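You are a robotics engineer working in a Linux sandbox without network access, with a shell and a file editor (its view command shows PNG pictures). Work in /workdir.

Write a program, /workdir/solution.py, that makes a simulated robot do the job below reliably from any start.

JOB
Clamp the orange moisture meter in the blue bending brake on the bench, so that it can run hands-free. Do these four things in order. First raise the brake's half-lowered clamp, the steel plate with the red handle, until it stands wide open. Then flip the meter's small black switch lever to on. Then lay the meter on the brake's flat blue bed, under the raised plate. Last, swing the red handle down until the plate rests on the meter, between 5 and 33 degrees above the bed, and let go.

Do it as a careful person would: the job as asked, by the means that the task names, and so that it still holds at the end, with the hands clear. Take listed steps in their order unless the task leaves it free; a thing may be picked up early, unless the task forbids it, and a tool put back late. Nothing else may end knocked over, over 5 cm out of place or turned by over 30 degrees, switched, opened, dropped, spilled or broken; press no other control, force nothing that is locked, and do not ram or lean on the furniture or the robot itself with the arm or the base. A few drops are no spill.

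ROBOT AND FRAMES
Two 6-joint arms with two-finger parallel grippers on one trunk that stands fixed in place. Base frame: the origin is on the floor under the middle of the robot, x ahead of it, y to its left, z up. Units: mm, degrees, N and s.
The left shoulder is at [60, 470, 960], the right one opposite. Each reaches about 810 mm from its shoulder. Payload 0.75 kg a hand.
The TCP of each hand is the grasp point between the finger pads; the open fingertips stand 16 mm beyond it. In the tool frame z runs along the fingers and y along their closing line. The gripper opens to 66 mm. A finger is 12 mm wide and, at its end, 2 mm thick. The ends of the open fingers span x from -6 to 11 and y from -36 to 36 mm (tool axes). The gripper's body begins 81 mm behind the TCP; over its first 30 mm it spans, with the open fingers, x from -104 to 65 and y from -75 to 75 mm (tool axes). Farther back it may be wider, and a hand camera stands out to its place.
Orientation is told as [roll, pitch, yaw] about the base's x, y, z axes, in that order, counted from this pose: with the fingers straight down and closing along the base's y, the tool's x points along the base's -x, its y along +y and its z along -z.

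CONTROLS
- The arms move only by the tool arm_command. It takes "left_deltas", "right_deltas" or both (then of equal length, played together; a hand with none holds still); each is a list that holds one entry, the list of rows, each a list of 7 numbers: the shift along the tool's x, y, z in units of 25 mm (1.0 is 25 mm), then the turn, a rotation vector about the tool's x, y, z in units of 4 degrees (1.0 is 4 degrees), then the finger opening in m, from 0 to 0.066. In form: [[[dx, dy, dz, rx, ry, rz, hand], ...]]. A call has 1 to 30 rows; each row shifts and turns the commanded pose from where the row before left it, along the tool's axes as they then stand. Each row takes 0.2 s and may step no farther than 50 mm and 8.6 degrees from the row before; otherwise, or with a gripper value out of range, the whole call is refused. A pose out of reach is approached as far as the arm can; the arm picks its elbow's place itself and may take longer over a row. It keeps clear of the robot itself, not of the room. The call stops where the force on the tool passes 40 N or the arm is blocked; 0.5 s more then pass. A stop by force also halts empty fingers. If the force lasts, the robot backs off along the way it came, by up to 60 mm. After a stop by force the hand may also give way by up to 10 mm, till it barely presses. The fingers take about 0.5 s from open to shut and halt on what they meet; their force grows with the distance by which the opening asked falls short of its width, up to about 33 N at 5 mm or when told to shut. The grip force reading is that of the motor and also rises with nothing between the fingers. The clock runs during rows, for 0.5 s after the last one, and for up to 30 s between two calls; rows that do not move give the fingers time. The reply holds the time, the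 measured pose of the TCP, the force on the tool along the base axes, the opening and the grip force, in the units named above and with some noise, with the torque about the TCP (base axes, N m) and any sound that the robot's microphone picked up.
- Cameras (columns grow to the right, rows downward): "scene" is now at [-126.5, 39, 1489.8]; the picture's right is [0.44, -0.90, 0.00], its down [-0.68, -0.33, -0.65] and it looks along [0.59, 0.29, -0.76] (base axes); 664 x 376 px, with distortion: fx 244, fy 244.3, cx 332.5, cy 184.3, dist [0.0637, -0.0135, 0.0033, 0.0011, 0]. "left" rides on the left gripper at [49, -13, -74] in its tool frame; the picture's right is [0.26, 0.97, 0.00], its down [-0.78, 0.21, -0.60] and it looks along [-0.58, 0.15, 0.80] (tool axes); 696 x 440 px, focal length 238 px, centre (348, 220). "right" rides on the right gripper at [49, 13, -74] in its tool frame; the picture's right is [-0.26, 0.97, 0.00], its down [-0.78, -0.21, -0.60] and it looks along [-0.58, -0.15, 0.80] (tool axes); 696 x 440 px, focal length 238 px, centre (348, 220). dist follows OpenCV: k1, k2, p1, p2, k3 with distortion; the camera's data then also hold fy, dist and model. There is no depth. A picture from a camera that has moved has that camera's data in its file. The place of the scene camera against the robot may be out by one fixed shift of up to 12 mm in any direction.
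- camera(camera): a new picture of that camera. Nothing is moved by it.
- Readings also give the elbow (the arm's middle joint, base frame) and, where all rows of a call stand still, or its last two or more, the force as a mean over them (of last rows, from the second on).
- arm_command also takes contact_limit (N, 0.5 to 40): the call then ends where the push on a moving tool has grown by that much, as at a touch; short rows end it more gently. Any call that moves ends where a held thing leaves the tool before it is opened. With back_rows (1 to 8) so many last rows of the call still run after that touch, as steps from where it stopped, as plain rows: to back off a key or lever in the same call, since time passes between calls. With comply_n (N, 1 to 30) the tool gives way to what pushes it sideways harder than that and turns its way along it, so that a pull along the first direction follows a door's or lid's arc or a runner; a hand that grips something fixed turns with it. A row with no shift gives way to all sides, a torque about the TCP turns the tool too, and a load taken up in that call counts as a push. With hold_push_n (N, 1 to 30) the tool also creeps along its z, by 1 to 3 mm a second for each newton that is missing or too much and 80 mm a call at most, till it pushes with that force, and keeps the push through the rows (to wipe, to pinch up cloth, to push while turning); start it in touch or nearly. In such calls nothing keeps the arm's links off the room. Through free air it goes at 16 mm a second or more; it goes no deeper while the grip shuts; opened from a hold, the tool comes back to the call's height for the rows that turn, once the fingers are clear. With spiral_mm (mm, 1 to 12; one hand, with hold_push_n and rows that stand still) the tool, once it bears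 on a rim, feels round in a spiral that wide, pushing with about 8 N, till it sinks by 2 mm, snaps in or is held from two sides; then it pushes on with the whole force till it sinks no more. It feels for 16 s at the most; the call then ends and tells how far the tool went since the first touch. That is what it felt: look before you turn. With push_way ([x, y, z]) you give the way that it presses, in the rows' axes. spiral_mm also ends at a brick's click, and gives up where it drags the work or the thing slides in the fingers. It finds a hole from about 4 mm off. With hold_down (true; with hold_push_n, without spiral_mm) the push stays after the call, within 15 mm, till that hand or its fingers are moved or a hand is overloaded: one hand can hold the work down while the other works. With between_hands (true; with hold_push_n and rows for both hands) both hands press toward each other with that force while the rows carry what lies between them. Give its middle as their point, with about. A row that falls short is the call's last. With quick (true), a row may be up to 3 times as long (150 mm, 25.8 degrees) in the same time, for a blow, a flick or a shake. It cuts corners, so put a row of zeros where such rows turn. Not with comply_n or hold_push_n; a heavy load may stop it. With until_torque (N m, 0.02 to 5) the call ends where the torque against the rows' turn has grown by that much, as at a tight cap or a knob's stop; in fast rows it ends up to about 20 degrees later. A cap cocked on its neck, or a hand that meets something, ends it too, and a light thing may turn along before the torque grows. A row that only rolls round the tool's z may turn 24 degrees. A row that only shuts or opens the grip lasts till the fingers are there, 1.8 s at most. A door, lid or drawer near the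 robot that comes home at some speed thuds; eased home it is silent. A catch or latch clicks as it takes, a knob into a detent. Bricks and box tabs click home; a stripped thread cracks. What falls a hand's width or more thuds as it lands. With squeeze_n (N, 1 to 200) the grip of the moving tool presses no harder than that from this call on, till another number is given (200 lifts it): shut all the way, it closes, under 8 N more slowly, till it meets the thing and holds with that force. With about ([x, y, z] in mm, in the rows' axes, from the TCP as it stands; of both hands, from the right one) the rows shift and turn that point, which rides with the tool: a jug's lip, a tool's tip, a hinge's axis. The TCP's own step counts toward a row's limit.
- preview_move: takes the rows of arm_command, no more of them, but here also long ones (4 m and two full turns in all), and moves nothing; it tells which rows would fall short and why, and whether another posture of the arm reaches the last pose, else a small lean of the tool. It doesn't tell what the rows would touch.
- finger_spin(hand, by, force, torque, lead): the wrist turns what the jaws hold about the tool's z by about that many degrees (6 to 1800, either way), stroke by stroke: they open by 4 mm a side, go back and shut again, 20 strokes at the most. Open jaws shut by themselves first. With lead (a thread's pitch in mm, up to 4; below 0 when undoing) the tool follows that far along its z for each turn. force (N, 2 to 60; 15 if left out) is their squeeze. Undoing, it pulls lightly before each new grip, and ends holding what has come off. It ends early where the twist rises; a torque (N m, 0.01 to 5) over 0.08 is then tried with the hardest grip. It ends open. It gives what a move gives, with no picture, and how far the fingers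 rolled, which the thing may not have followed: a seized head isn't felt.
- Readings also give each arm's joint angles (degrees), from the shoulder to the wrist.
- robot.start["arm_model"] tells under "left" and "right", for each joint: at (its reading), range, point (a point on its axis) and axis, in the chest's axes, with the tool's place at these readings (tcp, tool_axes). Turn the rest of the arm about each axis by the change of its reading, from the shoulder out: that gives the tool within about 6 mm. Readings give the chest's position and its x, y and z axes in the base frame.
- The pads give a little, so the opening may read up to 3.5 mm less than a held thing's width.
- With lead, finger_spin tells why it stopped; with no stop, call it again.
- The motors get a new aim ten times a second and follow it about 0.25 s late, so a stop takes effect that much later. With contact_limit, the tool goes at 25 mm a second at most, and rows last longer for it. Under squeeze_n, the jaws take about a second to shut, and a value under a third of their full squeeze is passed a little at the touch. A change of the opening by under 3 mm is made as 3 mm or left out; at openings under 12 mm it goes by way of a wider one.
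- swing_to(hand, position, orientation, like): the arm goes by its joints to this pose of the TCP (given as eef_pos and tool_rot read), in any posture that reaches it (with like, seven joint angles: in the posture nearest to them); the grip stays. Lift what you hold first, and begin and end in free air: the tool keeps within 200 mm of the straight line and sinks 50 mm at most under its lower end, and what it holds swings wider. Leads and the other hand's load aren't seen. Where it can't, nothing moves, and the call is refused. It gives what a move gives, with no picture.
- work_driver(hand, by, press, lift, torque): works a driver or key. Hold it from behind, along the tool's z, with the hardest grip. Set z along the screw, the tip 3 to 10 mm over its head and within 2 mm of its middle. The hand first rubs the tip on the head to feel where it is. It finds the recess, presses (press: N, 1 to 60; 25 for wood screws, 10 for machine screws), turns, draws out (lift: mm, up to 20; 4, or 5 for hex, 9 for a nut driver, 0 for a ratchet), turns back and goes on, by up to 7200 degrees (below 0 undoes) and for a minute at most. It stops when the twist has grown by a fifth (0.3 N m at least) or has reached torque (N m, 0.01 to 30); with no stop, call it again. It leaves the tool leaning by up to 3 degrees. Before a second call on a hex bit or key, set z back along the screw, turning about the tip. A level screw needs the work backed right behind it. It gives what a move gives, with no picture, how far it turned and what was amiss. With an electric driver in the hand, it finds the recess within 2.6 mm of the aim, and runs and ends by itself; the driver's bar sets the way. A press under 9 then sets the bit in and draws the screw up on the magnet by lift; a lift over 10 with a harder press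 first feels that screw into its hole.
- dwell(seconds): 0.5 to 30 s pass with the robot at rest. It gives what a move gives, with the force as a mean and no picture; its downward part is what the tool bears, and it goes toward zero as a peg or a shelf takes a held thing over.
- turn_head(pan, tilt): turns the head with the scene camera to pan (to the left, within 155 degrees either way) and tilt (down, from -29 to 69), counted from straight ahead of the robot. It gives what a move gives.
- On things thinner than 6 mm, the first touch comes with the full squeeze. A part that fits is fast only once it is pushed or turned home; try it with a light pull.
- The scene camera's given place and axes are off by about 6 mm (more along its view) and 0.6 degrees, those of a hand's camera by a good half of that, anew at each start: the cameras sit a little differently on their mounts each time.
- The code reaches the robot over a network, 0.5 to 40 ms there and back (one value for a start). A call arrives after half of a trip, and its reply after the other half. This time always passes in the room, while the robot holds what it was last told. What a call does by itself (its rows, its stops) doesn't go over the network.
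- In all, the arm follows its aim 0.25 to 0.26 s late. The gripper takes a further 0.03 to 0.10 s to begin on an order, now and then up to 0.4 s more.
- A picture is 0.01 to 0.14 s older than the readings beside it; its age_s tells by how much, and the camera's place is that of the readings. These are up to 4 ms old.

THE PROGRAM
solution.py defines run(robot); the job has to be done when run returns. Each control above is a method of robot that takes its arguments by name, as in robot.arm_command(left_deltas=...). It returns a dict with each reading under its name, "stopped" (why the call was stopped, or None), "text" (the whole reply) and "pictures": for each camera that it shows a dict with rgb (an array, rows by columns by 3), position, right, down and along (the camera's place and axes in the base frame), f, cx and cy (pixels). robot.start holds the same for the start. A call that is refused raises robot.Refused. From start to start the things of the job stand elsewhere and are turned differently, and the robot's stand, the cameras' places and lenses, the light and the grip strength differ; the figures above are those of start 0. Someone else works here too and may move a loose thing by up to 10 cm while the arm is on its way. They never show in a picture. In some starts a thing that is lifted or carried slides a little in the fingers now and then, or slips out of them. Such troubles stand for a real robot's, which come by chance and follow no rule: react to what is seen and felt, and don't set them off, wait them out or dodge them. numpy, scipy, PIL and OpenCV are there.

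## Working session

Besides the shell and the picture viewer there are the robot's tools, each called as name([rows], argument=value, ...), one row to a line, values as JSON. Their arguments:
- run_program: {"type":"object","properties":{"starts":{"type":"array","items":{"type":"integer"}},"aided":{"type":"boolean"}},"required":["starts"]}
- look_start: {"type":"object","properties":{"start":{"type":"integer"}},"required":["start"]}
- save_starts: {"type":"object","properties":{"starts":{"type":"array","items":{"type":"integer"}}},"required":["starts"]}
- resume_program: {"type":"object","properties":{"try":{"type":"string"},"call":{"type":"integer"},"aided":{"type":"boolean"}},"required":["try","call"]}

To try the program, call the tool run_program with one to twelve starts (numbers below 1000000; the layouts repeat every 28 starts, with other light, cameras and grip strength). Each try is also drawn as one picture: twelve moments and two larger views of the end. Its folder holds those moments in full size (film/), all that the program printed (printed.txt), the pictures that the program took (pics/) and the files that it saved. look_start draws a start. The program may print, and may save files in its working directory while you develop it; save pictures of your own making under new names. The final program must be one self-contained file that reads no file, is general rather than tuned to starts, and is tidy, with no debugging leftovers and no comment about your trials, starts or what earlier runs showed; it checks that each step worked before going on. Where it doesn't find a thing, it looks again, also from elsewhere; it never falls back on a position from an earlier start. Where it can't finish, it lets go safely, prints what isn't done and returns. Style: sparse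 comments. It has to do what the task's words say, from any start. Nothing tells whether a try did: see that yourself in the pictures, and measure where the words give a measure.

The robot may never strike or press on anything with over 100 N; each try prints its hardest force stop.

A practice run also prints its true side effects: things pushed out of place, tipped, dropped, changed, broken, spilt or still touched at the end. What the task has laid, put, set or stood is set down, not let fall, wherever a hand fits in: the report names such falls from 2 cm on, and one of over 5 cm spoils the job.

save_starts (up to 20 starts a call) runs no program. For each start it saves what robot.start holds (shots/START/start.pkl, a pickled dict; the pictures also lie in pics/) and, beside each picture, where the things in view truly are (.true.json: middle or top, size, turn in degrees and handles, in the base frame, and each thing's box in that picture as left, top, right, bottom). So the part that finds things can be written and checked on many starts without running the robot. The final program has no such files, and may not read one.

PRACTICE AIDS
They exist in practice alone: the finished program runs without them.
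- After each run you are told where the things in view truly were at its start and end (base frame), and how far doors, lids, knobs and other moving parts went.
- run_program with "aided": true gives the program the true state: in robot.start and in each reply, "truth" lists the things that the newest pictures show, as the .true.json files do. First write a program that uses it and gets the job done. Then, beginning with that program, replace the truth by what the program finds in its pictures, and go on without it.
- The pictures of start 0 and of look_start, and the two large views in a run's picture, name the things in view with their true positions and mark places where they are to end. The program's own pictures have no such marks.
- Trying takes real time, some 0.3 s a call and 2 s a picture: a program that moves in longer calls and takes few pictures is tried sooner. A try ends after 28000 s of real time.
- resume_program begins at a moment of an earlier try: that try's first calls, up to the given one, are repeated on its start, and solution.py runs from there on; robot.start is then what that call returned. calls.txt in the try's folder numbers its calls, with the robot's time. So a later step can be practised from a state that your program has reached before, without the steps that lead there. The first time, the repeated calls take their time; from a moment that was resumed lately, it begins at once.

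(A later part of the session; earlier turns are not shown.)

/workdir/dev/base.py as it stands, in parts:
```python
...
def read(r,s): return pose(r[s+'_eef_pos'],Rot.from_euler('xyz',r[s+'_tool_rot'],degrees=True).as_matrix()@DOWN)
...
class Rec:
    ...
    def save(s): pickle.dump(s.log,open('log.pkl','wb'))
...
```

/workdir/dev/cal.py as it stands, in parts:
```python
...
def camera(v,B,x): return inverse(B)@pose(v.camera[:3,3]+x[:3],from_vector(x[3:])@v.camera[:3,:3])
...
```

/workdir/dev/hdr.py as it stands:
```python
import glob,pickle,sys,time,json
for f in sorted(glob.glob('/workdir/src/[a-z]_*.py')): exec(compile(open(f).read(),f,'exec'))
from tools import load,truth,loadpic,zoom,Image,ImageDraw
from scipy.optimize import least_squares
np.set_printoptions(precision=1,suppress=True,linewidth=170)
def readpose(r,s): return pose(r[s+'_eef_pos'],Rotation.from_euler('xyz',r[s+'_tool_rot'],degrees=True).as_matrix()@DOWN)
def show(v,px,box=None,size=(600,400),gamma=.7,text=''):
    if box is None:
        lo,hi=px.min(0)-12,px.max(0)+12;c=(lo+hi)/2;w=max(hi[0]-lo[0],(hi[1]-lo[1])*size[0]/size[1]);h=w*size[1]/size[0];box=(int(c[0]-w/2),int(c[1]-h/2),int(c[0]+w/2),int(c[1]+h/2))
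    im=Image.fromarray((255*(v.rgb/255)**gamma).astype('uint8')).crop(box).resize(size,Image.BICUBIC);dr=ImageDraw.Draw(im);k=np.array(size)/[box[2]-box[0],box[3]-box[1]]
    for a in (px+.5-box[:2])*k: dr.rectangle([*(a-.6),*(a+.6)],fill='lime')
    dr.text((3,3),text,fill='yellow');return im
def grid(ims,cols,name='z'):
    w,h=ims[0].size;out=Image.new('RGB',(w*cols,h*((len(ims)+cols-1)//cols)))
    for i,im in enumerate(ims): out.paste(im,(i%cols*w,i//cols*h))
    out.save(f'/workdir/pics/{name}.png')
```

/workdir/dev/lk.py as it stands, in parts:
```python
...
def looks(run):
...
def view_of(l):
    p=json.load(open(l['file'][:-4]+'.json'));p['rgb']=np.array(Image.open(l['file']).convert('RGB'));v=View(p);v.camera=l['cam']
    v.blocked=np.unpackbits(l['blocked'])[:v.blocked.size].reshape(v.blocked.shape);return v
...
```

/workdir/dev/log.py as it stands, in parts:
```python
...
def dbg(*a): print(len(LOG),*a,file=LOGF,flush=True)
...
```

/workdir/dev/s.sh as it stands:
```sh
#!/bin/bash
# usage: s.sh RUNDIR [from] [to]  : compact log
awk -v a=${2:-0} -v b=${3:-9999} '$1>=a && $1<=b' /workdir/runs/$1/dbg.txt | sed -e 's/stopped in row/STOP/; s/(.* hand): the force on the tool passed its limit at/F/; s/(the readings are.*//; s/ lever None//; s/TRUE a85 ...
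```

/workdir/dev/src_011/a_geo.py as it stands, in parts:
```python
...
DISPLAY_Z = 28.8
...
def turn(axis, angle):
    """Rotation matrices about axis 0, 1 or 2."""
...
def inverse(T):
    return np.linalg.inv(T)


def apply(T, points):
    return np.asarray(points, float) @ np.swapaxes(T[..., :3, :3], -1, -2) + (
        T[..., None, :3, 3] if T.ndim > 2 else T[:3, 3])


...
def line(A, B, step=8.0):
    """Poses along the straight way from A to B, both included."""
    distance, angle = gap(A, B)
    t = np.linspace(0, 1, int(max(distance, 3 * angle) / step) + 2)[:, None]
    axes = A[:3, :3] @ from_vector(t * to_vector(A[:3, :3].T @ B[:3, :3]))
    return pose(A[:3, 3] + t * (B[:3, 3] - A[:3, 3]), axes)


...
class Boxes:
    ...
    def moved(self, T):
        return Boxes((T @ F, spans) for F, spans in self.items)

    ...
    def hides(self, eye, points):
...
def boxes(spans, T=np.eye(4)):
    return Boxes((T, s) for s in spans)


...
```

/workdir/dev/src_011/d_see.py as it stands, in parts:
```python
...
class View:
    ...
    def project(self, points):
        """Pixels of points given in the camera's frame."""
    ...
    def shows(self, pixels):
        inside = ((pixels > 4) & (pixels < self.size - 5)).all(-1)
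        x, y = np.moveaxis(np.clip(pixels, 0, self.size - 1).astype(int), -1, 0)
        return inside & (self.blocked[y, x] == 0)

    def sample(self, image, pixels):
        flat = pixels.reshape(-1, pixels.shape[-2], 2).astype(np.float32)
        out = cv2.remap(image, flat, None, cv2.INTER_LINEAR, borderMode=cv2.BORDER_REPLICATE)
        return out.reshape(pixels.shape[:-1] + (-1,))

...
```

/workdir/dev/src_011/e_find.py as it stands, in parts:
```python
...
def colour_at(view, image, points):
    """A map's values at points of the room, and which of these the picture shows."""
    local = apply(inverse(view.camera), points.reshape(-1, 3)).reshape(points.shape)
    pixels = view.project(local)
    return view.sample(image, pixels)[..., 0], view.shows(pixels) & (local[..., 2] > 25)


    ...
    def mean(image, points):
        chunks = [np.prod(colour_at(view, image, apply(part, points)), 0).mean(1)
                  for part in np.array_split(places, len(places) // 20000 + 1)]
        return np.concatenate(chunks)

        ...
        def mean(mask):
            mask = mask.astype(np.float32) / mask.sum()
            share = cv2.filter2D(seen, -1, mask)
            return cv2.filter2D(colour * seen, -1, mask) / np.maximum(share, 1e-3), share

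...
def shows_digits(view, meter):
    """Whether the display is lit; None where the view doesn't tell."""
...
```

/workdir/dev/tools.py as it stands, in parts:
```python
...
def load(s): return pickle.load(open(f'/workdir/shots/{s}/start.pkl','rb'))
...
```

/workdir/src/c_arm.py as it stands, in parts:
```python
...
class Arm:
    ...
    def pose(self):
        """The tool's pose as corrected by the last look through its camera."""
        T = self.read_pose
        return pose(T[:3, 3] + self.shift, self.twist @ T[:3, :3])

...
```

```bash
cd /workdir && dev/s.sh 012_start21 | grep -E '==|!!|STOP|heard|SURVEY' | head -50
```

```text
2 SURVEY True be 47/0.73 br 189/0.73 cl 99/0.71 me 22/0.68 di 9/0.81 a35.0 (-192.6,-231.4,0.0|-19.2) TRUE a35.0 TRUE (-193.1,-231.1,0.0|-19.0) tilt0 sw-25
2 == swing 85.0
23 SURVEY True be 47/0.74 br 193/0.76 cl 89/0.81 me 22/0.68 di 9/0.82 a84.5 (-192.2,-231.2,0.0|-19.1) TRUE (-193.1,-231.1,0.0|-19.0) tilt0 sw-25
23 == find_meter
24 SURVEY True be 47/0.73 br 193/0.76 cl 89/0.80 me 22/0.68 di 9/0.82 a84.5 (-192.2,-231.1,0.0|-19.2) TRUE (-193.1,-231.1,0.0|-19.0) tilt0 sw-25
24 == carry right g-10 t38 c+1 (-230.0,-145.0,0.0|0.0)
24 == take right g-10 t38 c+1
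36 == set_down (-230.0,-145.0,0.0|0.0)
40 == let_go
45 == flip left g36 t-20 c-1 g-15 t50 c+1
45 == take left g36 t-20 c-1
59 == stroke right g-15 t50 c+1 4
69 r n 2 t 120.5 at [343.9 101.9 916.5] F [-12 -16 1] o 0.0 heard=click
74 == let_go
79 == carry left g-10 t20 c+1 (-185.0,-225.0,0.0|-60.0)
79 == take left g-10 t20 c+1
97 == set_down (-185.0,-225.0,0.0|-60.0)
101 == let_go
106 == carry left g-10 t30 c+1 (-230.0,-145.0,0.0|0.0)
106 == take left g-10 t30 c+1
124 == set_down (-230.0,-145.0,0.0|0.0)
128 == let_go
133 == carry left g-10 t30 c+1 (-60.0,-138.0,100.0|-55.0)
133 == take left g-10 t30 c+1
146 l n 17 t 223.1 at [375.6 109.7 999.1] F [ 4 -8 3] o 0.0 STOP 8 (left hand): the held thing left the tool; the commanded pose is now the stopped in row 8 (left hand)=the held thing left the tool; the commanded pose is now the m
146 !! carry Trouble('the meter slipped out of the fingers')
146 == let_go
149 !! let_go Trouble("the left arm can't reach")
151 == find_meter
152 SURVEY False be 47/0.73 br 183/0.76 cl 89/0.80 me 22/0.04 di 10/0.03 a84.5 (-206.1,-154.6,0.0|-17.3) TRUE (-230.3,-174.3,0.0|-125.0) tilt90 sw25
153 SURVEY False be 47/0.73 br 183/0.76 cl 89/0.80 me 22/0.04 di 10/0.04 a84.5 (-206.1,-154.6,0.0|-17.3) TRUE (-230.3,-174.3,0.0|-125.0) tilt90 sw25
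165 !! find_meter Trouble('the meter is not to be seen')
166 == find_meter
167 SURVEY False be 47/0.72 br 183/0.76 cl 89/0.80 me 22/0.04 di 10/0.02 a84.5 (-206.1,-154.6,0.0|-17.3) TRUE (-230.3,-174.3,0.0|-125.0) tilt90 sw25
168 SURVEY False be 47/0.73 br 183/0.76 cl 89/0.80 me 22/0.04 di 10/0.03 a84.5 (-206.1,-154.6,0.0|-17.3) TRUE (-230.3,-174.3,0.0|-125.0) tilt90 sw25
179 !! find_meter Trouble('the meter is not to be seen')
180 == find_meter
181 SURVEY False be 47/0.72 br 182/0.76 cl 89/0.80 me 22/0.04 di 10/0.04 a84.5 (-206.1,-154.6,0.0|-17.3) TRUE (-230.3,-174.3,0.0|-125.0) tilt90 sw25
182 SURVEY False be 47/0.73 br 183/0.76 cl 89/0.80 me 22/0.04 di 10/0.02 a84.5 (-206.1,-154.6,0.0|-17.3) TRUE (-230.3,-174.3,0.0|-125.0) tilt90 sw25
194 !! find_meter Trouble('the meter is not to be seen')
195 == find_meter
196 SURVEY False be 47/0.73 br 183/0.76 cl 89/0.80 me 22/0.04 di 10/0.02 a84.5 (-206.1,-154.6,0.0|-17.3) TRUE (-230.3,-174.3,0.0|-125.0) tilt90 sw25
197 SURVEY False be 47/0.73 br 183/0.76 cl 89/0.80 me 22/0.03 di 10/0.04 a84.5 (-206.1,-154.6,0.0|-17.3) TRUE (-230.3,-174.3,0.0|-125.0) tilt90 sw25
209 !! find_meter Trouble('the meter is not to be seen')
210 == find_meter
211 SURVEY False be 47/0.73 br 183/0.76 cl 89/0.80 me 22/0.05 di 10/0.03 a84.5 (-206.1,-154.6,0.0|-17.3) TRUE (-230.3,-174.3,0.0|-125.0) tilt90 sw25
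212 SURVEY False be 47/0.73 br 182/0.76 cl 89/0.80 me 22/0.04 di 10/0.04 a84.5 (-206.1,-154.6,0.0|-17.3) TRUE (-230.3,-174.3,0.0|-125.0) tilt90 sw25
224 !! find_meter Trouble('the meter is not to be seen')
225 == find_meter
226 SURVEY False be 47/0.73 br 183/0.76 cl 89/0.80 me 22/0.04 di 10/0.03 a84.5 (-206.1,-154.6,0.0|-17.3) TRUE (-230.3,-174.3,0.0|-125.0) tilt90 sw25
```

```bash
cd /workdir && dev/s.sh 012_start21 133 152 | cut -c1-220; ls runs/012_start21 | head -80; ls runs/012_start21/film; cat dev/lk.py
```

```text
133 LOOK l [ 0.4 0.9 3.1 -0.6 -0.2 0.8] be 112/0.77 br 360/0.74 me 127/0.81 di 70/0.88 a84.5 (-228.4,-144.7,0.0|0.1) tcp [ -1.9 -46.3 84.1] t29 ON TRUE (-228.0,-144.5,0.0|0.0) tilt0 sw25
133 == carry left g-10 t30 c+1 (-60.0,-138.0,100.0|-55.0)
133 == take left g-10 t30 c+1
134 l n 2 t 207.2 at [346.2 102. 944.7] F [-15 25 -5] o 65.9 
135 LOOK l [-0.3 -0.1 0.2 0. 0.2 0.2] be 112/0.77 br 360/0.72 me 128/0.81 di 69/0.88 a84.5 (-228.4,-144.8,0.0|0.2) tcp [ -0.9 -47.4 83.9] t30 ON TRUE (-228.0,-144.5,0.0|0.0) tilt0 sw25
136 l n 8 t 209.6 at [347.4 115.7 925.3] F [ 14 -25 2] o 65.9 
137 l n 5 t 211.1 at [347.4 126.8 907. ] F [ 14 -22 -2] o 65.9 
138 LOOK l [ 0.8 -0.5 -0.2 0.3 -0. -0.8] be 100/0.75 br 301/0.80 me 157/0.79 di 95/0.94 a84.5 (-228.6,-144.5,0.0|0.0) tcp [ 1.8 -23.3 46. ] t30 ON TRUE (-228.0,-144.5,0.0|0.0) tilt0 sw25
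139 l n 9 t 213.6 at [346.9 139.2 882.7] F [ 11 -18 -2] o 65.9 
140 l n 5 t 215.3 at [347. 139.7 882.4] F [ 12 -17 0] o 55.5 
141 LOOK l held [-0.7 -0.3 -3.2 0.4 0.2 -0.2] be 36/0.88 br 177/0.77 me 127/0.51 di 113/0.90 a84.5 (-228.6,-144.4,-2.7|0.7) tcp [ -0.4 -10.2 21.1] t30 ON TRUE (-226.9,-144.5,0.0|1.0) tilt0 sw25
142 l n 9 t 217.8 at [356.5 135.1 940.4] F [ 1 1 -11] o 55.5 
143 LOOK l held [ 1.2 0.4 3.2 -0.3 0.1 0.8] be 100/0.69 br 237/0.80 me 129/0.69 di 113/0.86 a84.5 (-216.0,-148.7,61.6|-5.4) tcp [ -0.3 -10.2 21.1] t30 ON TRUE (-216.6,-148.5,61.0|-5.0) tilt0 sw25
144 l n 9 t 220.3 at [367.3 130. 981. ] F [-12 21 -6] o 55.5 
145 LOOK l held [-1.9 -0.4 2.4 0.5 -1.1 0.1] be 72/0.56 br 230/0.81 me 129/0.76 di 113/0.80 a84.5 (-206.1,-154.6,101.6|-17.3) tcp [ -0.2 -10.2 21. ] t30 ON TRUE (-205.9,-154.2,100.0|-17.0) tilt1 sw25
146 l n 17 t 223.1 at [375.6 109.7 999.1] F [ 4 -8 3] o 0.0 STOP 8 (left hand): the held thing left the tool; the commanded pose is now the stopped in row 8 (left hand)=the held thing left the tool; the commanded pose is
146 !! carry Trouble('the meter slipped out of the fingers')
146 == let_go
147 l n 1 t 223.8 at [374.9 109.2 998.7] F [ 6 -11 2] o 0.0 
148 l n 5 t 225.7 at [375. 109.4 998.8] F [ 7 -14 4] o 65.9 
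149 l n 12 t 228.6 at [ 369.1 98.9 1034.3] F [-14 26 -11] o 65.9 
149 !! let_go Trouble("the left arm can't reach")
150 l n 30 t 235.2 at [ 179.1 371. 1166. ] F [ 5 -4 10] o 65.9 
151 l n 4 t 236.4 at [ 201.7 412.2 1159.9] F [ 4 -5 10] o 65.9 
151 == find_meter
152 SURVEY False be 47/0.73 br 183/0.76 cl 89/0.80 me 22/0.04 di 10/0.03 a84.5 (-206.1,-154.6,0.0|-17.3) TRUE (-230.3,-174.3,0.0|-125.0) tilt90 sw25
calls.txt
dbg.txt
film
film.png
fit_002_scene.jpg
fit_006_left.jpg
fit_008_left.jpg
fit_021_left.jpg
fit_023_scene.jpg
fit_024_scene.jpg
fit_026_right.jpg
fit_029_right.jpg
fit_032_right.jpg
fit_034_right.jpg
fit_036_right.jpg
fit_038_right.jpg
fit_040_right.jpg
fit_045_right.jpg
fit_048_left.jpg
fit_051_left.jpg
fit_054_left.jpg
fit_057_right.jpg
fit_059_right.jpg
fit_074_left.jpg
fit_079_left.jpg
fit_082_left.jpg
fit_085_left.jpg
fit_089_left.jpg
fit_091_left.jpg
fit_093_left.jpg
fit_095_left.jpg
fit_097_left.jpg
fit_099_left.jpg
fit_101_left.jpg
fit_106_left.jpg
fit_108_left.jpg
fit_111_left.jpg
fit_114_left.jpg
fit_116_left.jpg
fit_118_left.jpg
fit_120_left.jpg
fit_122_left.jpg
fit_124_left.jpg
fit_126_left.jpg
fit_128_left.jpg
fit_133_left.jpg
fit_135_left.jpg
fit_138_left.jpg
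fit_141_left.jpg
fit_143_left.jpg
fit_145_left.jpg
fit_152_scene.jpg
fit_153_scene.jpg
fit_156_left.jpg
fit_161_right.jpg
fit_165_left.jpg
fit_167_scene.jpg
fit_168_scene.jpg
fit_171_left.jpg
fit_176_right.jpg
fit_179_left.jpg
fit_181_scene.jpg
fit_182_scene.jpg
fit_185_left.jpg
fit_190_right.jpg
fit_194_left.jpg
fit_196_scene.jpg
fit_197_scene.jpg
fit_200_left.jpg
fit_205_right.jpg
fit_209_left.jpg
fit_211_scene.jpg
fit_212_scene.jpg
fit_215_left.jpg
fit_220_right.jpg
fit_224_left.jpg
fit_226_scene.jpg
fit_227_scene.jpg
fit_230_left.jpg
fit_234_right.jpg
00_0s.png
01_31s.png
02_64s.png
03_89s.png
04_132s.png
05_195s.png
06_258s.png
07_343s.png
08_427s.png
09_454s.png
10_507s.png
11_561s.png
exec(open('/workdir/dev/hdr.py').read())
import os,re
def looks(run):
    d=f'/workdir/runs/{run}';LOG=pickle.load(open(d+'/log.pkl','rb'));L=pickle.load(open(d+'/looks.pkl','rb'))
    cams=[i+1 for i,x in enumerate(LOG) if x[0]=='camera'];files=sorted(f for f in glob.glob(d+'/pics/*.png') if not os.path.basename(f).startswith('000'))
    assert len(cams)==len(files),(len(cams),len(files))
    out=[]
    for i,side,cam,meter,clear,brake,angle,blocked,sw,*rest in L:
        f=files[cams.index(i)];T={t['name']:t for t in LOG[i-1][2].get('truth') or []}
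        out.append(dict(run=run,i=i,side=side,cam=cam,meter=meter,clear=clear,brake=brake,angle=angle,blocked=blocked,file=f,T=T))
    return out
def view_of(l):
    p=json.load(open(l['file'][:-4]+'.json'));p['rgb']=np.array(Image.open(l['file']).convert('RGB'));v=View(p);v.camera=l['cam']
    v.blocked=np.unpackbits(l['blocked'])[:v.blocked.size].reshape(v.blocked.shape);return v
RUNS=['008_start0']+['009_start%d'%s for s in(1,2,3,8,9)]
```

View /workdir/runs/012_start21/film.png

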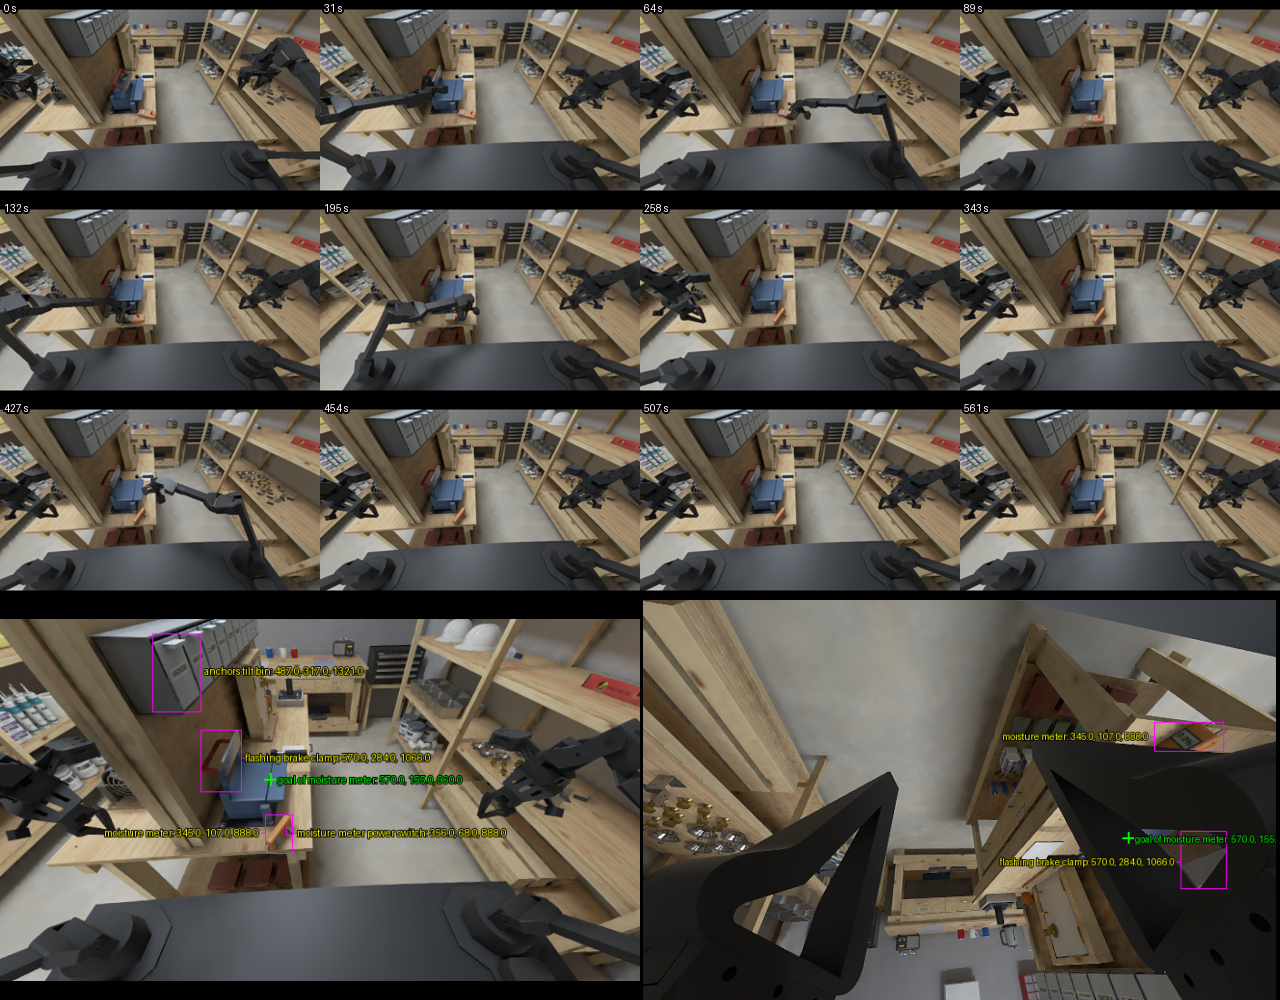

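```bash
cd /workdir && grep -l 'held thing left\|slipped' runs/*/dbg.txt; for r in 009_start9 010_start9 011_start38; do echo "## $r"; dev/s.sh $r | grep -E '==|!!|held thing' | head -24| cut -c1-120;  dev/s.sh $r | grep -B6 -A3 -m1 -E 'held thing left|slipped' | cut -c1-220; done
```

```text
runs/009_start9/dbg.txt
runs/010_start7/dbg.txt
runs/011_start38/dbg.txt
runs/012_start21/dbg.txt
## 009_start9
0 == find_meter
1 == swing 85.0
23 == carry right g2 t10 c+1 (-230.0,-225.0,0.0|15.0)
23 == take right g2 t10 c+1
39 == let_go right
42 == flip left g22 t-30 c-1 g-15 t50 c+1
42 == take left g22 t-30 c-1
64 == let_go left
67 == carry right g-10 t55 c+1 (-20.0,-136.0,100.0|-30.0)
67 == take right g-10 t55 c+1
85 r n 11 t 159.3 at [360.4 -7.1 932.2] F [-3 -2 0] o 0.0 STOP 6 (right hand): the held thing left the tool; the command
85 !! carry Trouble('the meter slipped out of the fingers')
88 == find_meter
89 == carry right g-10 t55 c+1 (-20.0,-136.0,100.0|-30.0)
89 == take right g-10 t55 c+1
111 == let_go right
114 == swing 19.0
144 == swing 19.0
163 == swing 19.0
79 LOOK r [-0.1 -0. 1.2 0. 0.3 -0.2] br 56/0.62 me 116/0.74 di 66/0.81 a84.8 (-224.1,-227.2,0.0|13.6) tcp [ 1.6 -32.3 43.3] t55 lever 22 TRUE (-219.3,-225.3,0.0|15.0) tilt0 sw25
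80 r n 8 t 153.8 at [350.4 -11. 880.3] F [ -9 -10 4] o 65.6 
81 r n 5 t 155.5 at [351.7 -9.5 880.7] F [-8 -8 3] o 55.6 
82 LOOK r [ 0.2 -0.5 -2. 0.8 -0.1 -0.2] br 27/0.66 me 121/0.58 di 87/0.55 a84.8 (-221.3,-227.5,0.0|13.6) tcp [-0.3 -8.8 16.8] t56 lever 23 TRUE (-217.3,-224.3,0.0|15.0) tilt0 sw25
83 r n 4 t 157.1 at [349.7 -8.5 884.4] F [ 0 -2 -11] o 55.6 
84 LOOK r held [-1.2 0.8 1.2 -0.2 0.5 -0.2] br 37/0.66 me 121/0.60 di 87/0.53 a84.8 (-223.7,-226.5,5.5|14.5) tcp [-0.3 -8.9 16.8] t56 lever 23 TRUE (-219.2,-223.2,4.0|16.0) tilt1 sw25
85 r n 11 t 159.3 at [360.4 -7.1 932.2] F [-3 -2 0] o 0.0 STOP 6 (right hand): the held thing left the tool; the commanded pose is now the stopped in row 6 (right hand)=the held thing left the tool; the commanded pose is
85 !! carry Trouble('the meter slipped out of the fingers')
86 r n 5 t 161.2 at [360.5 -7. 932.3] F [-3 -3 0] o 65.6 
87 r n 9 t 163.6 at [366.8 -54.3 978.9] F [11 11 -4] o 65.6 
## 010_start9
2 == swing 85.0
24 == find_meter
25 == carry right g-10 t38 c+1 (-230.0,-145.0,0.0|0.0)
25 == take right g-10 t38 c+1
42 == set_down right g-10 t38 c+1 (-230.0,-145.0,0.0|0.0)
46 == let_go right
51 == flip left g36 t-20 c-1 g-7 t23 c+1
51 == take left g36 t-20 c-1
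71 == stroke right g-7 t23 c+1
80 == let_go left
85 == carry right g-36 t44 c+1 (-50.0,-146.0,100.0|-25.0)
85 == take right g-36 t44 c+1
106 == set_down right g-36 t44 c+1 (-50.0,-146.0,100.0|-25.0)
111 == let_go right
116 == lower_clamp
116 == swing 18.5
## 011_start38
2 == swing 85.0
23 == find_meter
24 == carry left g-22 t10 c+1 (-230.0,-145.0,0.0|0.0)
24 == take left g-22 t10 c+1
45 == set_down (-230.0,-145.0,0.0|0.0)
49 == let_go
54 == flip left g36 t-20 c-1 g-7 t23 c+1
54 == take left g36 t-20 c-1
70 == stroke right g-7 t23 c+1
79 == let_go
84 == carry right g-36 t44 c+1 (-60.0,-146.0,100.0|-25.0)
84 == take right g-36 t44 c+1
95 r n 9 t 183.1 at [367.1 47.4 917.3] F [-2 -1 -1] o 15.4 STOP 9 (right hand): the held thing left the tool; the comman
95 !! carry Trouble('the meter slipped out of the fingers')
95 == let_go
100 == find_meter
101 == carry right g-36 t44 c+1 (-60.0,-146.0,100.0|-25.0)
101 == take right g-36 t44 c+1
121 == set_down (-60.0,-146.0,100.0|-25.0)
125 == let_go
130 == lower_clamp
130 == swing 18.25
89 r n 6 t 174.7 at [358.5 18.7 919.1] F [ -9 -13 0] o 65.9 
90 r n 4 t 176.0 at [359. 32.6 906.3] F [ -8 -12 3] o 65.9 
91 LOOK r [-0.7 -0.2 -0.1 0.5 -0.3 0.1] be 107/0.94 br 212/0.63 me 138/0.82 di 70/0.95 a84.9 (-223.2,-145.2,0.0|-0.3) tcp [ -0.5 -54.7 44.8] t44 ON TRUE (-222.0,-145.5,0.0|0.0) tilt0 sw25
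92 r n 9 t 178.6 at [360.5 51.3 881.1] F [ -9 -12 4] o 65.9 
93 r n 5 t 180.3 at [360.4 52.4 881. ] F [ -8 -13 3] o 55.4 
94 LOOK r held [-0.6 -0.4 -2.6 0. 0.7 -0. ] be 49/0.91 br 157/0.65 me 127/0.73 di 90/0.92 a84.9 (-222.5,-144.6,-2.1|0.1) tcp [ -0.1 -35.5 19.4] t44 ON TRUE (-221.0,-144.5,0.0|0.0) tilt0 sw25
95 r n 9 t 183.1 at [367.1 47.4 917.3] F [-2 -1 -1] o 15.4 STOP 9 (right hand): the held thing left the tool; the commanded pose is now the stopped in row 9 (right hand)=the held thing left the tool; the commanded pose i
95 !! carry Trouble('the meter slipped out of the fingers')
95 == let_go
96 r n 1 t 183.9 at [372. 44.9 918. ] F [-3 -1 -2] o 15.4 
```

```bash
cd /workdir && for r in runs/01[012]_*; do echo -n "$r: "; grep LOOK $r/dbg.txt | grep -v CLOOK | awk '{on=($0~/ ON /);off=($0~/ off /);sw=$NF;t=(sw~/sw2[0-9]/); if(on&&t)a++; if(on&&!t)b++; if(off&&t)c++; if(off&&!t)d++; if(!on&&!off)n++} END{print "ON/on",a+0,"ON/off",b+0,"off/on",c+0,"off/off",d+0,"none",n+0}'; done
```

```text
runs/010_start13: ON/on 15 ON/off 0 off/on 0 off/off 20 none 3
runs/010_start22: ON/on 23 ON/off 1 off/on 1 off/off 17 none 4
runs/010_start26: ON/on 12 ON/off 0 off/on 0 off/off 6 none 8
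runs/010_start6: ON/on 21 ON/off 0 off/on 0 off/off 16 none 5
runs/010_start7: ON/on 14 ON/off 0 off/on 0 off/off 18 none 16
runs/010_start9: ON/on 14 ON/off 0 off/on 0 off/off 16 none 5
runs/011_start32: ON/on 12 ON/off 0 off/on 0 off/off 25 none 6
runs/011_start33: ON/on 20 ON/off 0 off/on 0 off/off 16 none 4
runs/011_start38: ON/on 17 ON/off 0 off/on 0 off/off 17 none 0
runs/011_start39: ON/on 21 ON/off 0 off/on 0 off/off 5 none 0
runs/011_start40: ON/on 13 ON/off 0 off/on 0 off/off 7 none 6
runs/011_start42: ON/on 30 ON/off 0 off/on 0 off/off 66 none 11
runs/012_start15: ON/on 23 ON/off 0 off/on 0 off/off 15 none 0
runs/012_start16: ON/on 17 ON/off 0 off/on 0 off/off 24 none 0
runs/012_start18: ON/on 14 ON/off 0 off/on 0 off/off 21 none 1
runs/012_start21: ON/on 17 ON/off 0 off/on 5 off/off 13 none 24
runs/012_start24: ON/on 15 ON/off 0 off/on 0 off/off 14 none 9
runs/012_start42: ON/on 199 ON/off 0 off/on 131 off/off 12 none 157
```

```bash
cd /workdir/dev && cat > dp.py <<'E'
exec(open('lk.py').read())
import multiprocessing as mp
def job(run):
    out=[]
    try: Ls=looks(run)
    except Exception as e: print(run,e);return out
    if run=='012_start42': Ls=Ls[:110]
    for l in Ls:
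        if not l['clear'] or l['meter'] is None: continue
        sw=l['T'].get('moisture meter power switch')
        v=view_of(l);m=l['meter']
        y,x=np.mgrid[50:-60:-.5,-32:32:.5]
        P=apply(m,np.dstack([x,y,np.full(x.shape,DISPLAY_Z)]))
        loc=apply(inverse(v.camera),P.reshape(-1,3)).reshape(P.shape);px=v.project(loc)
        rgb=v.sample(v.rgb,px);seen=v.shows(px)&(loc[...,2]>25)
        out.append(dict(run=run,i=l['i'],side=l['side'],sw=None if sw is None else sw['now'],read=shows_digits(v,m),rgb=rgb.astype('uint8'),seen=seen,eye=apply(inverse(m),v.camera[:3,3]),l=l))
    return out
runs=[os.path.basename(r) for r in sorted(glob.glob('/workdir/runs/01[0-9]_*'))]
with mp.Pool(6) as p: R=sum(p.map(job,runs),[])
pickle.dump(R,open('disp.pkl','wb'));print(len(R))
E
nproc; python3 dp.py && cat > dq.py <<'E'
exec(open('lk.py').read())
R=pickle.load(open('disp.pkl','rb'))
bad=[r for r in R if r['sw'] is not None and r['read'] is not None and r['read']!=(r['sw']>25)]
print(len(bad))
sel=[r for r in bad if r['run']!='012_start42']+[r for r in bad if r['run']=='012_start42'][:9]+[r for r in R if r['run']=='012_start42' and r['read'] is True][:4]+[r for r in R if r['run']=='012_start42' and r['read'] is False and r['sw']<25][:4]
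ims=[]
for r in sel:
    im=Image.fromarray(r['rgb']).resize((192,330),Image.BICUBIC);ImageDraw.Draw(im).text((2,2),'%s %d %s\n%s sw%s\n%s'%(r['run'][2:],r['i'],r['side'],r['read'],r['sw'],r['eye'].round()),fill='yellow');ims.append(im)
grid(ims,8)
E
python3 dq.py
```

```text
2
818
19
```

View /workdir/pics/z.png

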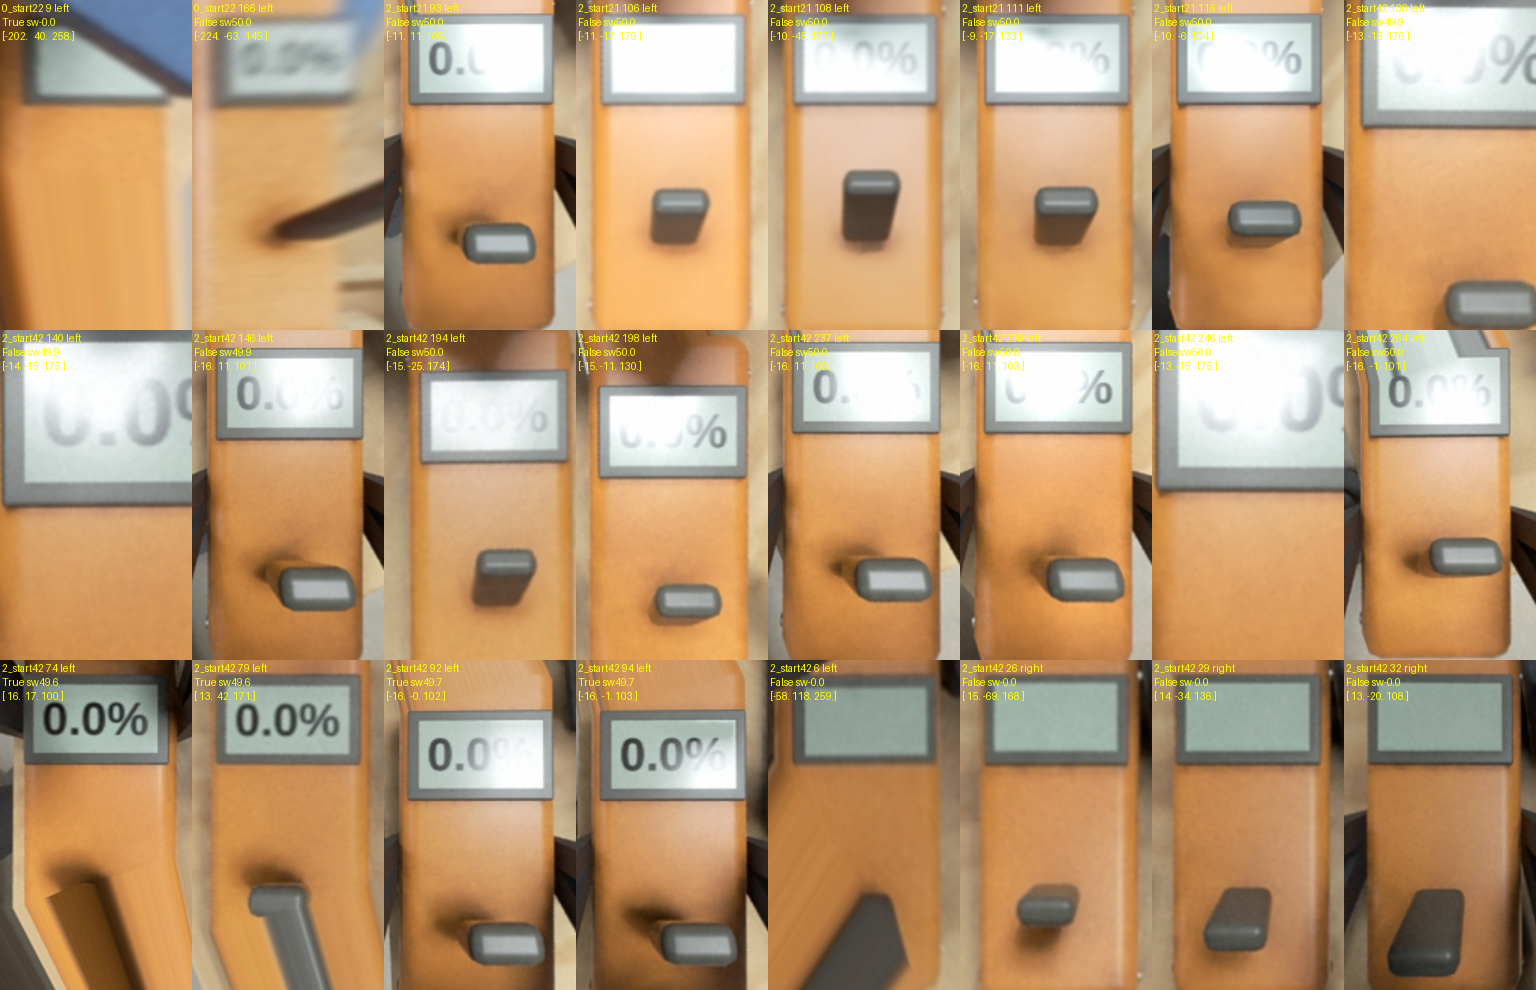

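```bash
cd /workdir/dev && sed -i "s/files=sorted(f for f in glob.glob(d+'\/pics\/\*.png') if not os.path.basename(f).startswith('000'))/files=sorted((f for f in glob.glob(d+'\/pics\/*.png') if not os.path.basename(f).startswith('000')),key=lambda f:int(os.path.basename(f).split('_')[0]))/" lk.py && grep -n files= lk.py && cat > dr.py <<'E'
exec(open('lk.py').read())
import multiprocessing as mp
def lever(a): return boxes([(-7,7,-3.5,3.5,0,27)],pose([0,-27.5,30],turn(0,-a)))
def feats(v,m):
    y,x=np.mgrid[-62:13,-25:26];P=apply(m,np.dstack([x,y,np.full(x.shape,28.)]).reshape(-1,3))
    o,seen=colour_at(v,v.maps['orange'],P[None]);o=o[0];seen=seen[0]
    off,on=(lever(a).moved(m).hides(v.camera[:3,3],P) for a in(-25,25))
    rest=seen&~off&~on;a=seen&off&~on;b=seen&on&~off
    ref=np.median(o[rest]) if rest.any() else np.nan
    y,x=np.mgrid[22:40,-18:19];P=apply(m,np.dstack([x,y,np.full(x.shape,DISPLAY_Z)]))
    light,s=colour_at(v,v.maps['light'],P)
    s&=~boxes([(-11,11,-46,-9,28,61)],m).hides(v.camera[:3,3],P.reshape(-1,3)).reshape(x.shape)
    top,bottom=v.project(apply(inverse(v.camera),P[[0,-1],18]))
    bh=cv2.morphologyEx(light,cv2.MORPH_BLACKHAT,np.ones((7,7)))
    d=dict(ref=ref,na=a.sum(),nb=b.sum(),ra=np.median(o[a])/ref if a.any() else np.nan,rb=np.median(o[b])/ref if b.any() else np.nan,ds=s.mean(),size=np.linalg.norm(top-bottom))
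    if s.any(): d.update(i85=np.percentile(bh[s],85),i95=np.percentile(bh[s],95),hi=np.exp(np.percentile(light[s],95)/4)-12,spread=np.percentile(light[s],95)-np.percentile(light[s],5))
    return d
def job(run):
    out=[];Ls=looks(run)
    if run=='012_start42': Ls=Ls[:130]
    txt=open(f'/workdir/runs/{run}/dbg.txt').read();cl={int(l.split()[0]) for l in txt.splitlines() if ' CLOOK' in l}
    for l in Ls:
        sw=l['T'].get('moisture meter power switch')
        if not l['clear'] or l['meter'] is None or sw is None or l['i'] in cl: continue
        v=view_of(l);m=l['meter'];out.append(dict(run=run,i=l['i'],on=sw['now']>25,eye=apply(inverse(m),v.camera[:3,3]),**feats(v,m)))
    return out
runs=[os.path.basename(r) for r in sorted(glob.glob('/workdir/runs/01[0-9]_*'))]
with mp.Pool(2) as p: R=sum(p.map(job,runs),[])
pickle.dump(R,open('feat.pkl','wb'));print(len(R))
E
python3 dr.py; cat > ds.py <<'E'
import pickle,numpy as np,matplotlib;matplotlib.use('Agg');import matplotlib.pyplot as plt
R=pickle.load(open('feat.pkl','rb'));g=lambda k:np.array([r.get(k,np.nan) for r in R],float);on=g('on')>0;c=np.where(on,'r','b')
f,a=plt.subplots(2,3,figsize=(16,10));a=a.ravel()
a[0].scatter(g('na'),g('ra'),c=c,s=6);a[0].set_title('off region n vs ratio')
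a[1].scatter(g('nb'),g('rb'),c=c,s=6);a[1].set_title('on region')
a[2].scatter(np.nan_to_num(g('ra'),nan=-.5),np.nan_to_num(g('rb'),nan=-.5),c=c,s=6);a[2].set_title('ra rb')
ok=(g('ds')>.35)&(g('size')>14)
a[3].scatter(g('i85')[ok],g('hi')[ok],c=c[ok],s=6);a[3].set_title('i85 hi')
a[4].scatter(g('i95')[ok],g('spread')[ok],c=c[ok],s=6);a[4].set_title('i95 spread');a[4].set_xlim(0,2);a[4].set_ylim(0,3)
a[5].hist(g('ref'),30)
plt.tight_layout();plt.savefig('/workdir/pics/z.png',dpi=80)
E
python3 ds.py
```

```text
5:    cams=[i+1 for i,x in enumerate(LOG) if x[0]=='camera'];files=sorted((f for f in glob.glob(d+'/pics/*.png') if not os.path.basename(f).startswith('000')),key=lambda f:int(os.path.basename(f).split('_')[0]))
815Traceback (most recent call last):
  File "/workdir/dev/ds.py", line 1, in <module>
    import pickle,numpy as np,matplotlib;matplotlib.use('Agg');import matplotlib.pyplot as plt
    ^^^^^^^^^^^^^^^^^^^^^^^^^^^^^^^^^^^^
ModuleNotFoundError: No module named 'matplotlib'
```

```bash
cd /workdir/dev && cat > plot.py <<'E'
import numpy as np
from PIL import Image,ImageDraw
def scatter(x,y,c,title,xl,yl,size=(500,380)):
    im=Image.new('RGB',size,'white');d=ImageDraw.Draw(im);W,H=size
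    X=lambda v:40+(np.clip(v,*xl)-xl[0])/(xl[1]-xl[0])*(W-50);Y=lambda v:H-25-(np.clip(v,*yl)-yl[0])/(yl[1]-yl[0])*(H-45)
    for t in np.linspace(*xl,6): d.line([X(t),20,X(t),H-25],fill='#ddd');d.text((X(t)-8,H-20),'%.3g'%t,fill='black')
    for t in np.linspace(*yl,6): d.line([40,Y(t),W-10,Y(t)],fill='#ddd');d.text((3,Y(t)-5),'%.3g'%t,fill='black')
    for a,b,k in zip(x,y,c):
        if np.isfinite(a) and np.isfinite(b): d.ellipse([X(a)-2,Y(b)-2,X(a)+2,Y(b)+2],outline=k)
    d.text((50,3),title,fill='black');return im
def grid(ims,cols,name='z'):
    w,h=ims[0].size;out=Image.new('RGB',(w*cols,h*((len(ims)+cols-1)//cols)),'white')
    for i,im in enumerate(ims): out.paste(im,(i%cols*w,i//cols*h))
    out.save(f'/workdir/pics/{name}.png')
E
cat > ds.py <<'E'
import pickle;from plot import *
R=pickle.load(open('feat.pkl','rb'));g=lambda k:np.array([r.get(k,np.nan) for r in R],float);on=g('on')>0;c=np.where(on,'red','blue')
ok=(g('ds')>.35)&(g('size')>14)
grid([scatter(g('na'),g('ra'),c,'off region n vs ratio',(0,800),(-.5,1.5)),scatter(g('nb'),g('rb'),c,'on region',(0,800),(-.5,1.5)),
scatter(np.nan_to_num(g('ra'),nan=-.5),np.nan_to_num(g('rb'),nan=-.5),c,'ra rb',(-.5,1.5),(-.5,1.5)),
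scatter(g('i85')[ok],g('hi')[ok],c[ok],'i85 hi',(0,2.5),(0,260)),scatter(g('i95')[ok],g('spread')[ok],c[ok],'i95 spread',(0,2.5),(0,2.5)),scatter(g('ref'),g('nb'),c,'ref nb',(0,10),(0,800))],3)
E
python3 ds.py
```

```text
(no output)
```

View /workdir/pics/z.png

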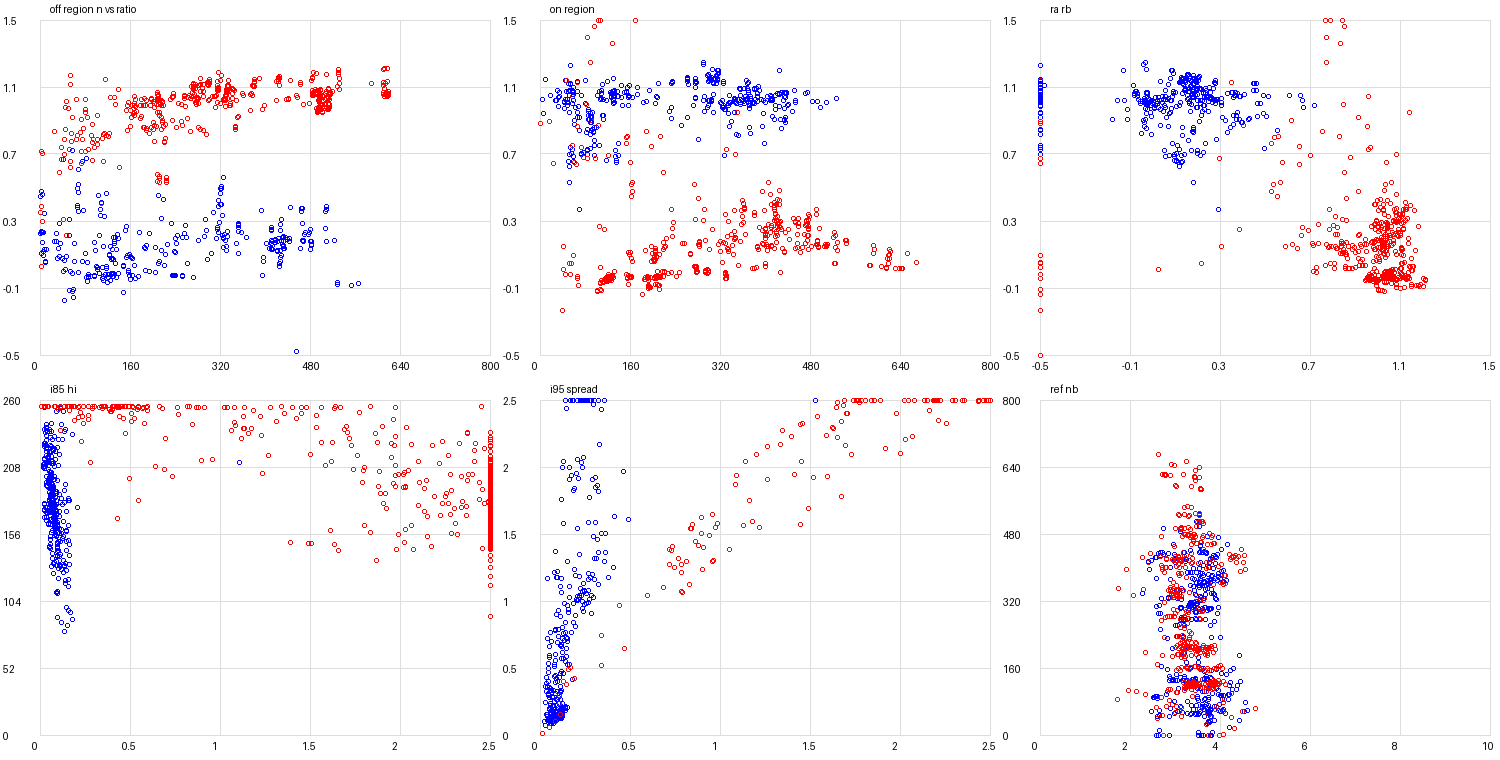

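```bash
cd /workdir/dev && cat > dt.py <<'E'
import pickle,numpy as np
R=pickle.load(open('feat.pkl','rb'))
def disp(r):
    if r['ds']<.35 or r['size']<14: return 0
    return 1 if r['i85']>.7 else -1 if r['i95']<.3 and r['hi']<235 else 0
def lev(r):
    if min(r['na'],r['nb'])<60: return 0
    d=r['ra']-r['rb'];return 1 if d>.5 else -1 if d<-.5 else 0
import collections
print(sorted(collections.Counter((r['on'],disp(r),lev(r)) for r in R).items()))
for r in R:
    t=1 if r['on'] else -1
    if disp(r)==-t or lev(r)==-t: print({k:(np.round(v,2) if not isinstance(v,str) else v) for k,v in r.items()})
E
python3 dt.py | sed 's/np.float[0-9]*//g;s/np.int64//g'
```

```text
[((False, -1, -1), 191), ((False, -1, 0), 96), ((False, 0, -1), 46), ((False, 0, 0), 29), ((False, 1, 0), 1), ((True, 0, -1), 4), ((True, 0, 0), 8), ((True, 0, 1), 93), ((True, 1, 0), 69), ((True, 1, 1), 278)]Traceback (most recent call last):
  File "/workdir/dev/dt.py", line 13, in <module>
    if disp(r)==-t or lev(r)==-t: print({k:(np.round(v,2) if not isinstance(v,str) else v) for k,v in r.items()})
                                            ~~~~~~~~^^^^^
    return _wrapfunc(a, 'round', decimals=decimals, out=out)
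    return _wrapit(obj, method, *args, **kwds)
    result = getattr(arr, method)(*args, **kwds)
numpy._core._exceptions._UFuncOutputCastingError: Cannot cast ufunc 'multiply' output from dtype('float64') to dtype('bool') with casting rule 'same_kind'
```

```bash
cd /workdir/dev && sed -i 's/if not isinstance(v,str) else v/if not isinstance(v,(str,bool)) else v/' dt.py && python3 dt.py | sed 's/np.float[0-9]*//g;s/np.int64//g'
```

```text
[((False, -1, -1), 191), ((False, -1, 0), 96), ((False, 0, -1), 46), ((False, 0, 0), 29), ((False, 1, 0), 1), ((True, 0, -1), 4), ((True, 0, 0), 8), ((True, 0, 1), 93), ((True, 1, 0), 69), ((True, 1, 1), 278)]
{'run': '010_start22', 'i': (9), 'on': False, 'eye': array([-201.53,   40.15,  257.59]), 'ref': (3.63), 'na': (0), 'nb': (0), 'ra': (nan), 'rb': (nan), 'ds': (1.0), 'size': (19.89), 'i85': (1.11), 'i95': (1.53), 'hi': (211.73), 'spread': (3.73)}
{'run': '010_start26', 'i': (89), 'on': True, 'eye': array([-231.5 ,   68.46,  166.72]), 'ref': (2.34), 'na': (243), 'nb': (97), 'ra': (0.86), 'rb': (1.46), 'ds': (1.0), 'size': (16.91), 'i85': (0.64), 'i95': (0.91), 'hi': (208.35), 'spread': (1.4)}
{'run': '010_start26', 'i': (92), 'on': True, 'eye': array([-208.01,   97.35,  144.19]), 'ref': (1.98), 'na': (223), 'nb': (107), 'ra': (0.79), 'rb': (1.9), 'ds': (1.0), 'size': (19.81), 'i85': (0.69), 'i95': (0.96), 'hi': (205.98), 'spread': (1.3)}
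{'run': '010_start26', 'i': (102), 'on': True, 'eye': array([-207.54,   97.47,  142.48]), 'ref': (2.14), 'na': (221), 'nb': (104), 'ra': (0.77), 'rb': (1.89), 'ds': (1.0), 'size': (19.53), 'i85': (0.7), 'i95': (0.96), 'hi': (230.16), 'spread': (1.3)}
{'run': '010_start9', 'i': (120), 'on': True, 'eye': array([-252.48,   56.12,  157.23]), 'ref': (1.73), 'na': (203), 'nb': (85), 'ra': (0.77), 'rb': (1.4), 'ds': (1.0), 'size': (16.19), 'i85': (0.5), 'i95': (0.77), 'hi': (199.23), 'spread': (1.31)}
```

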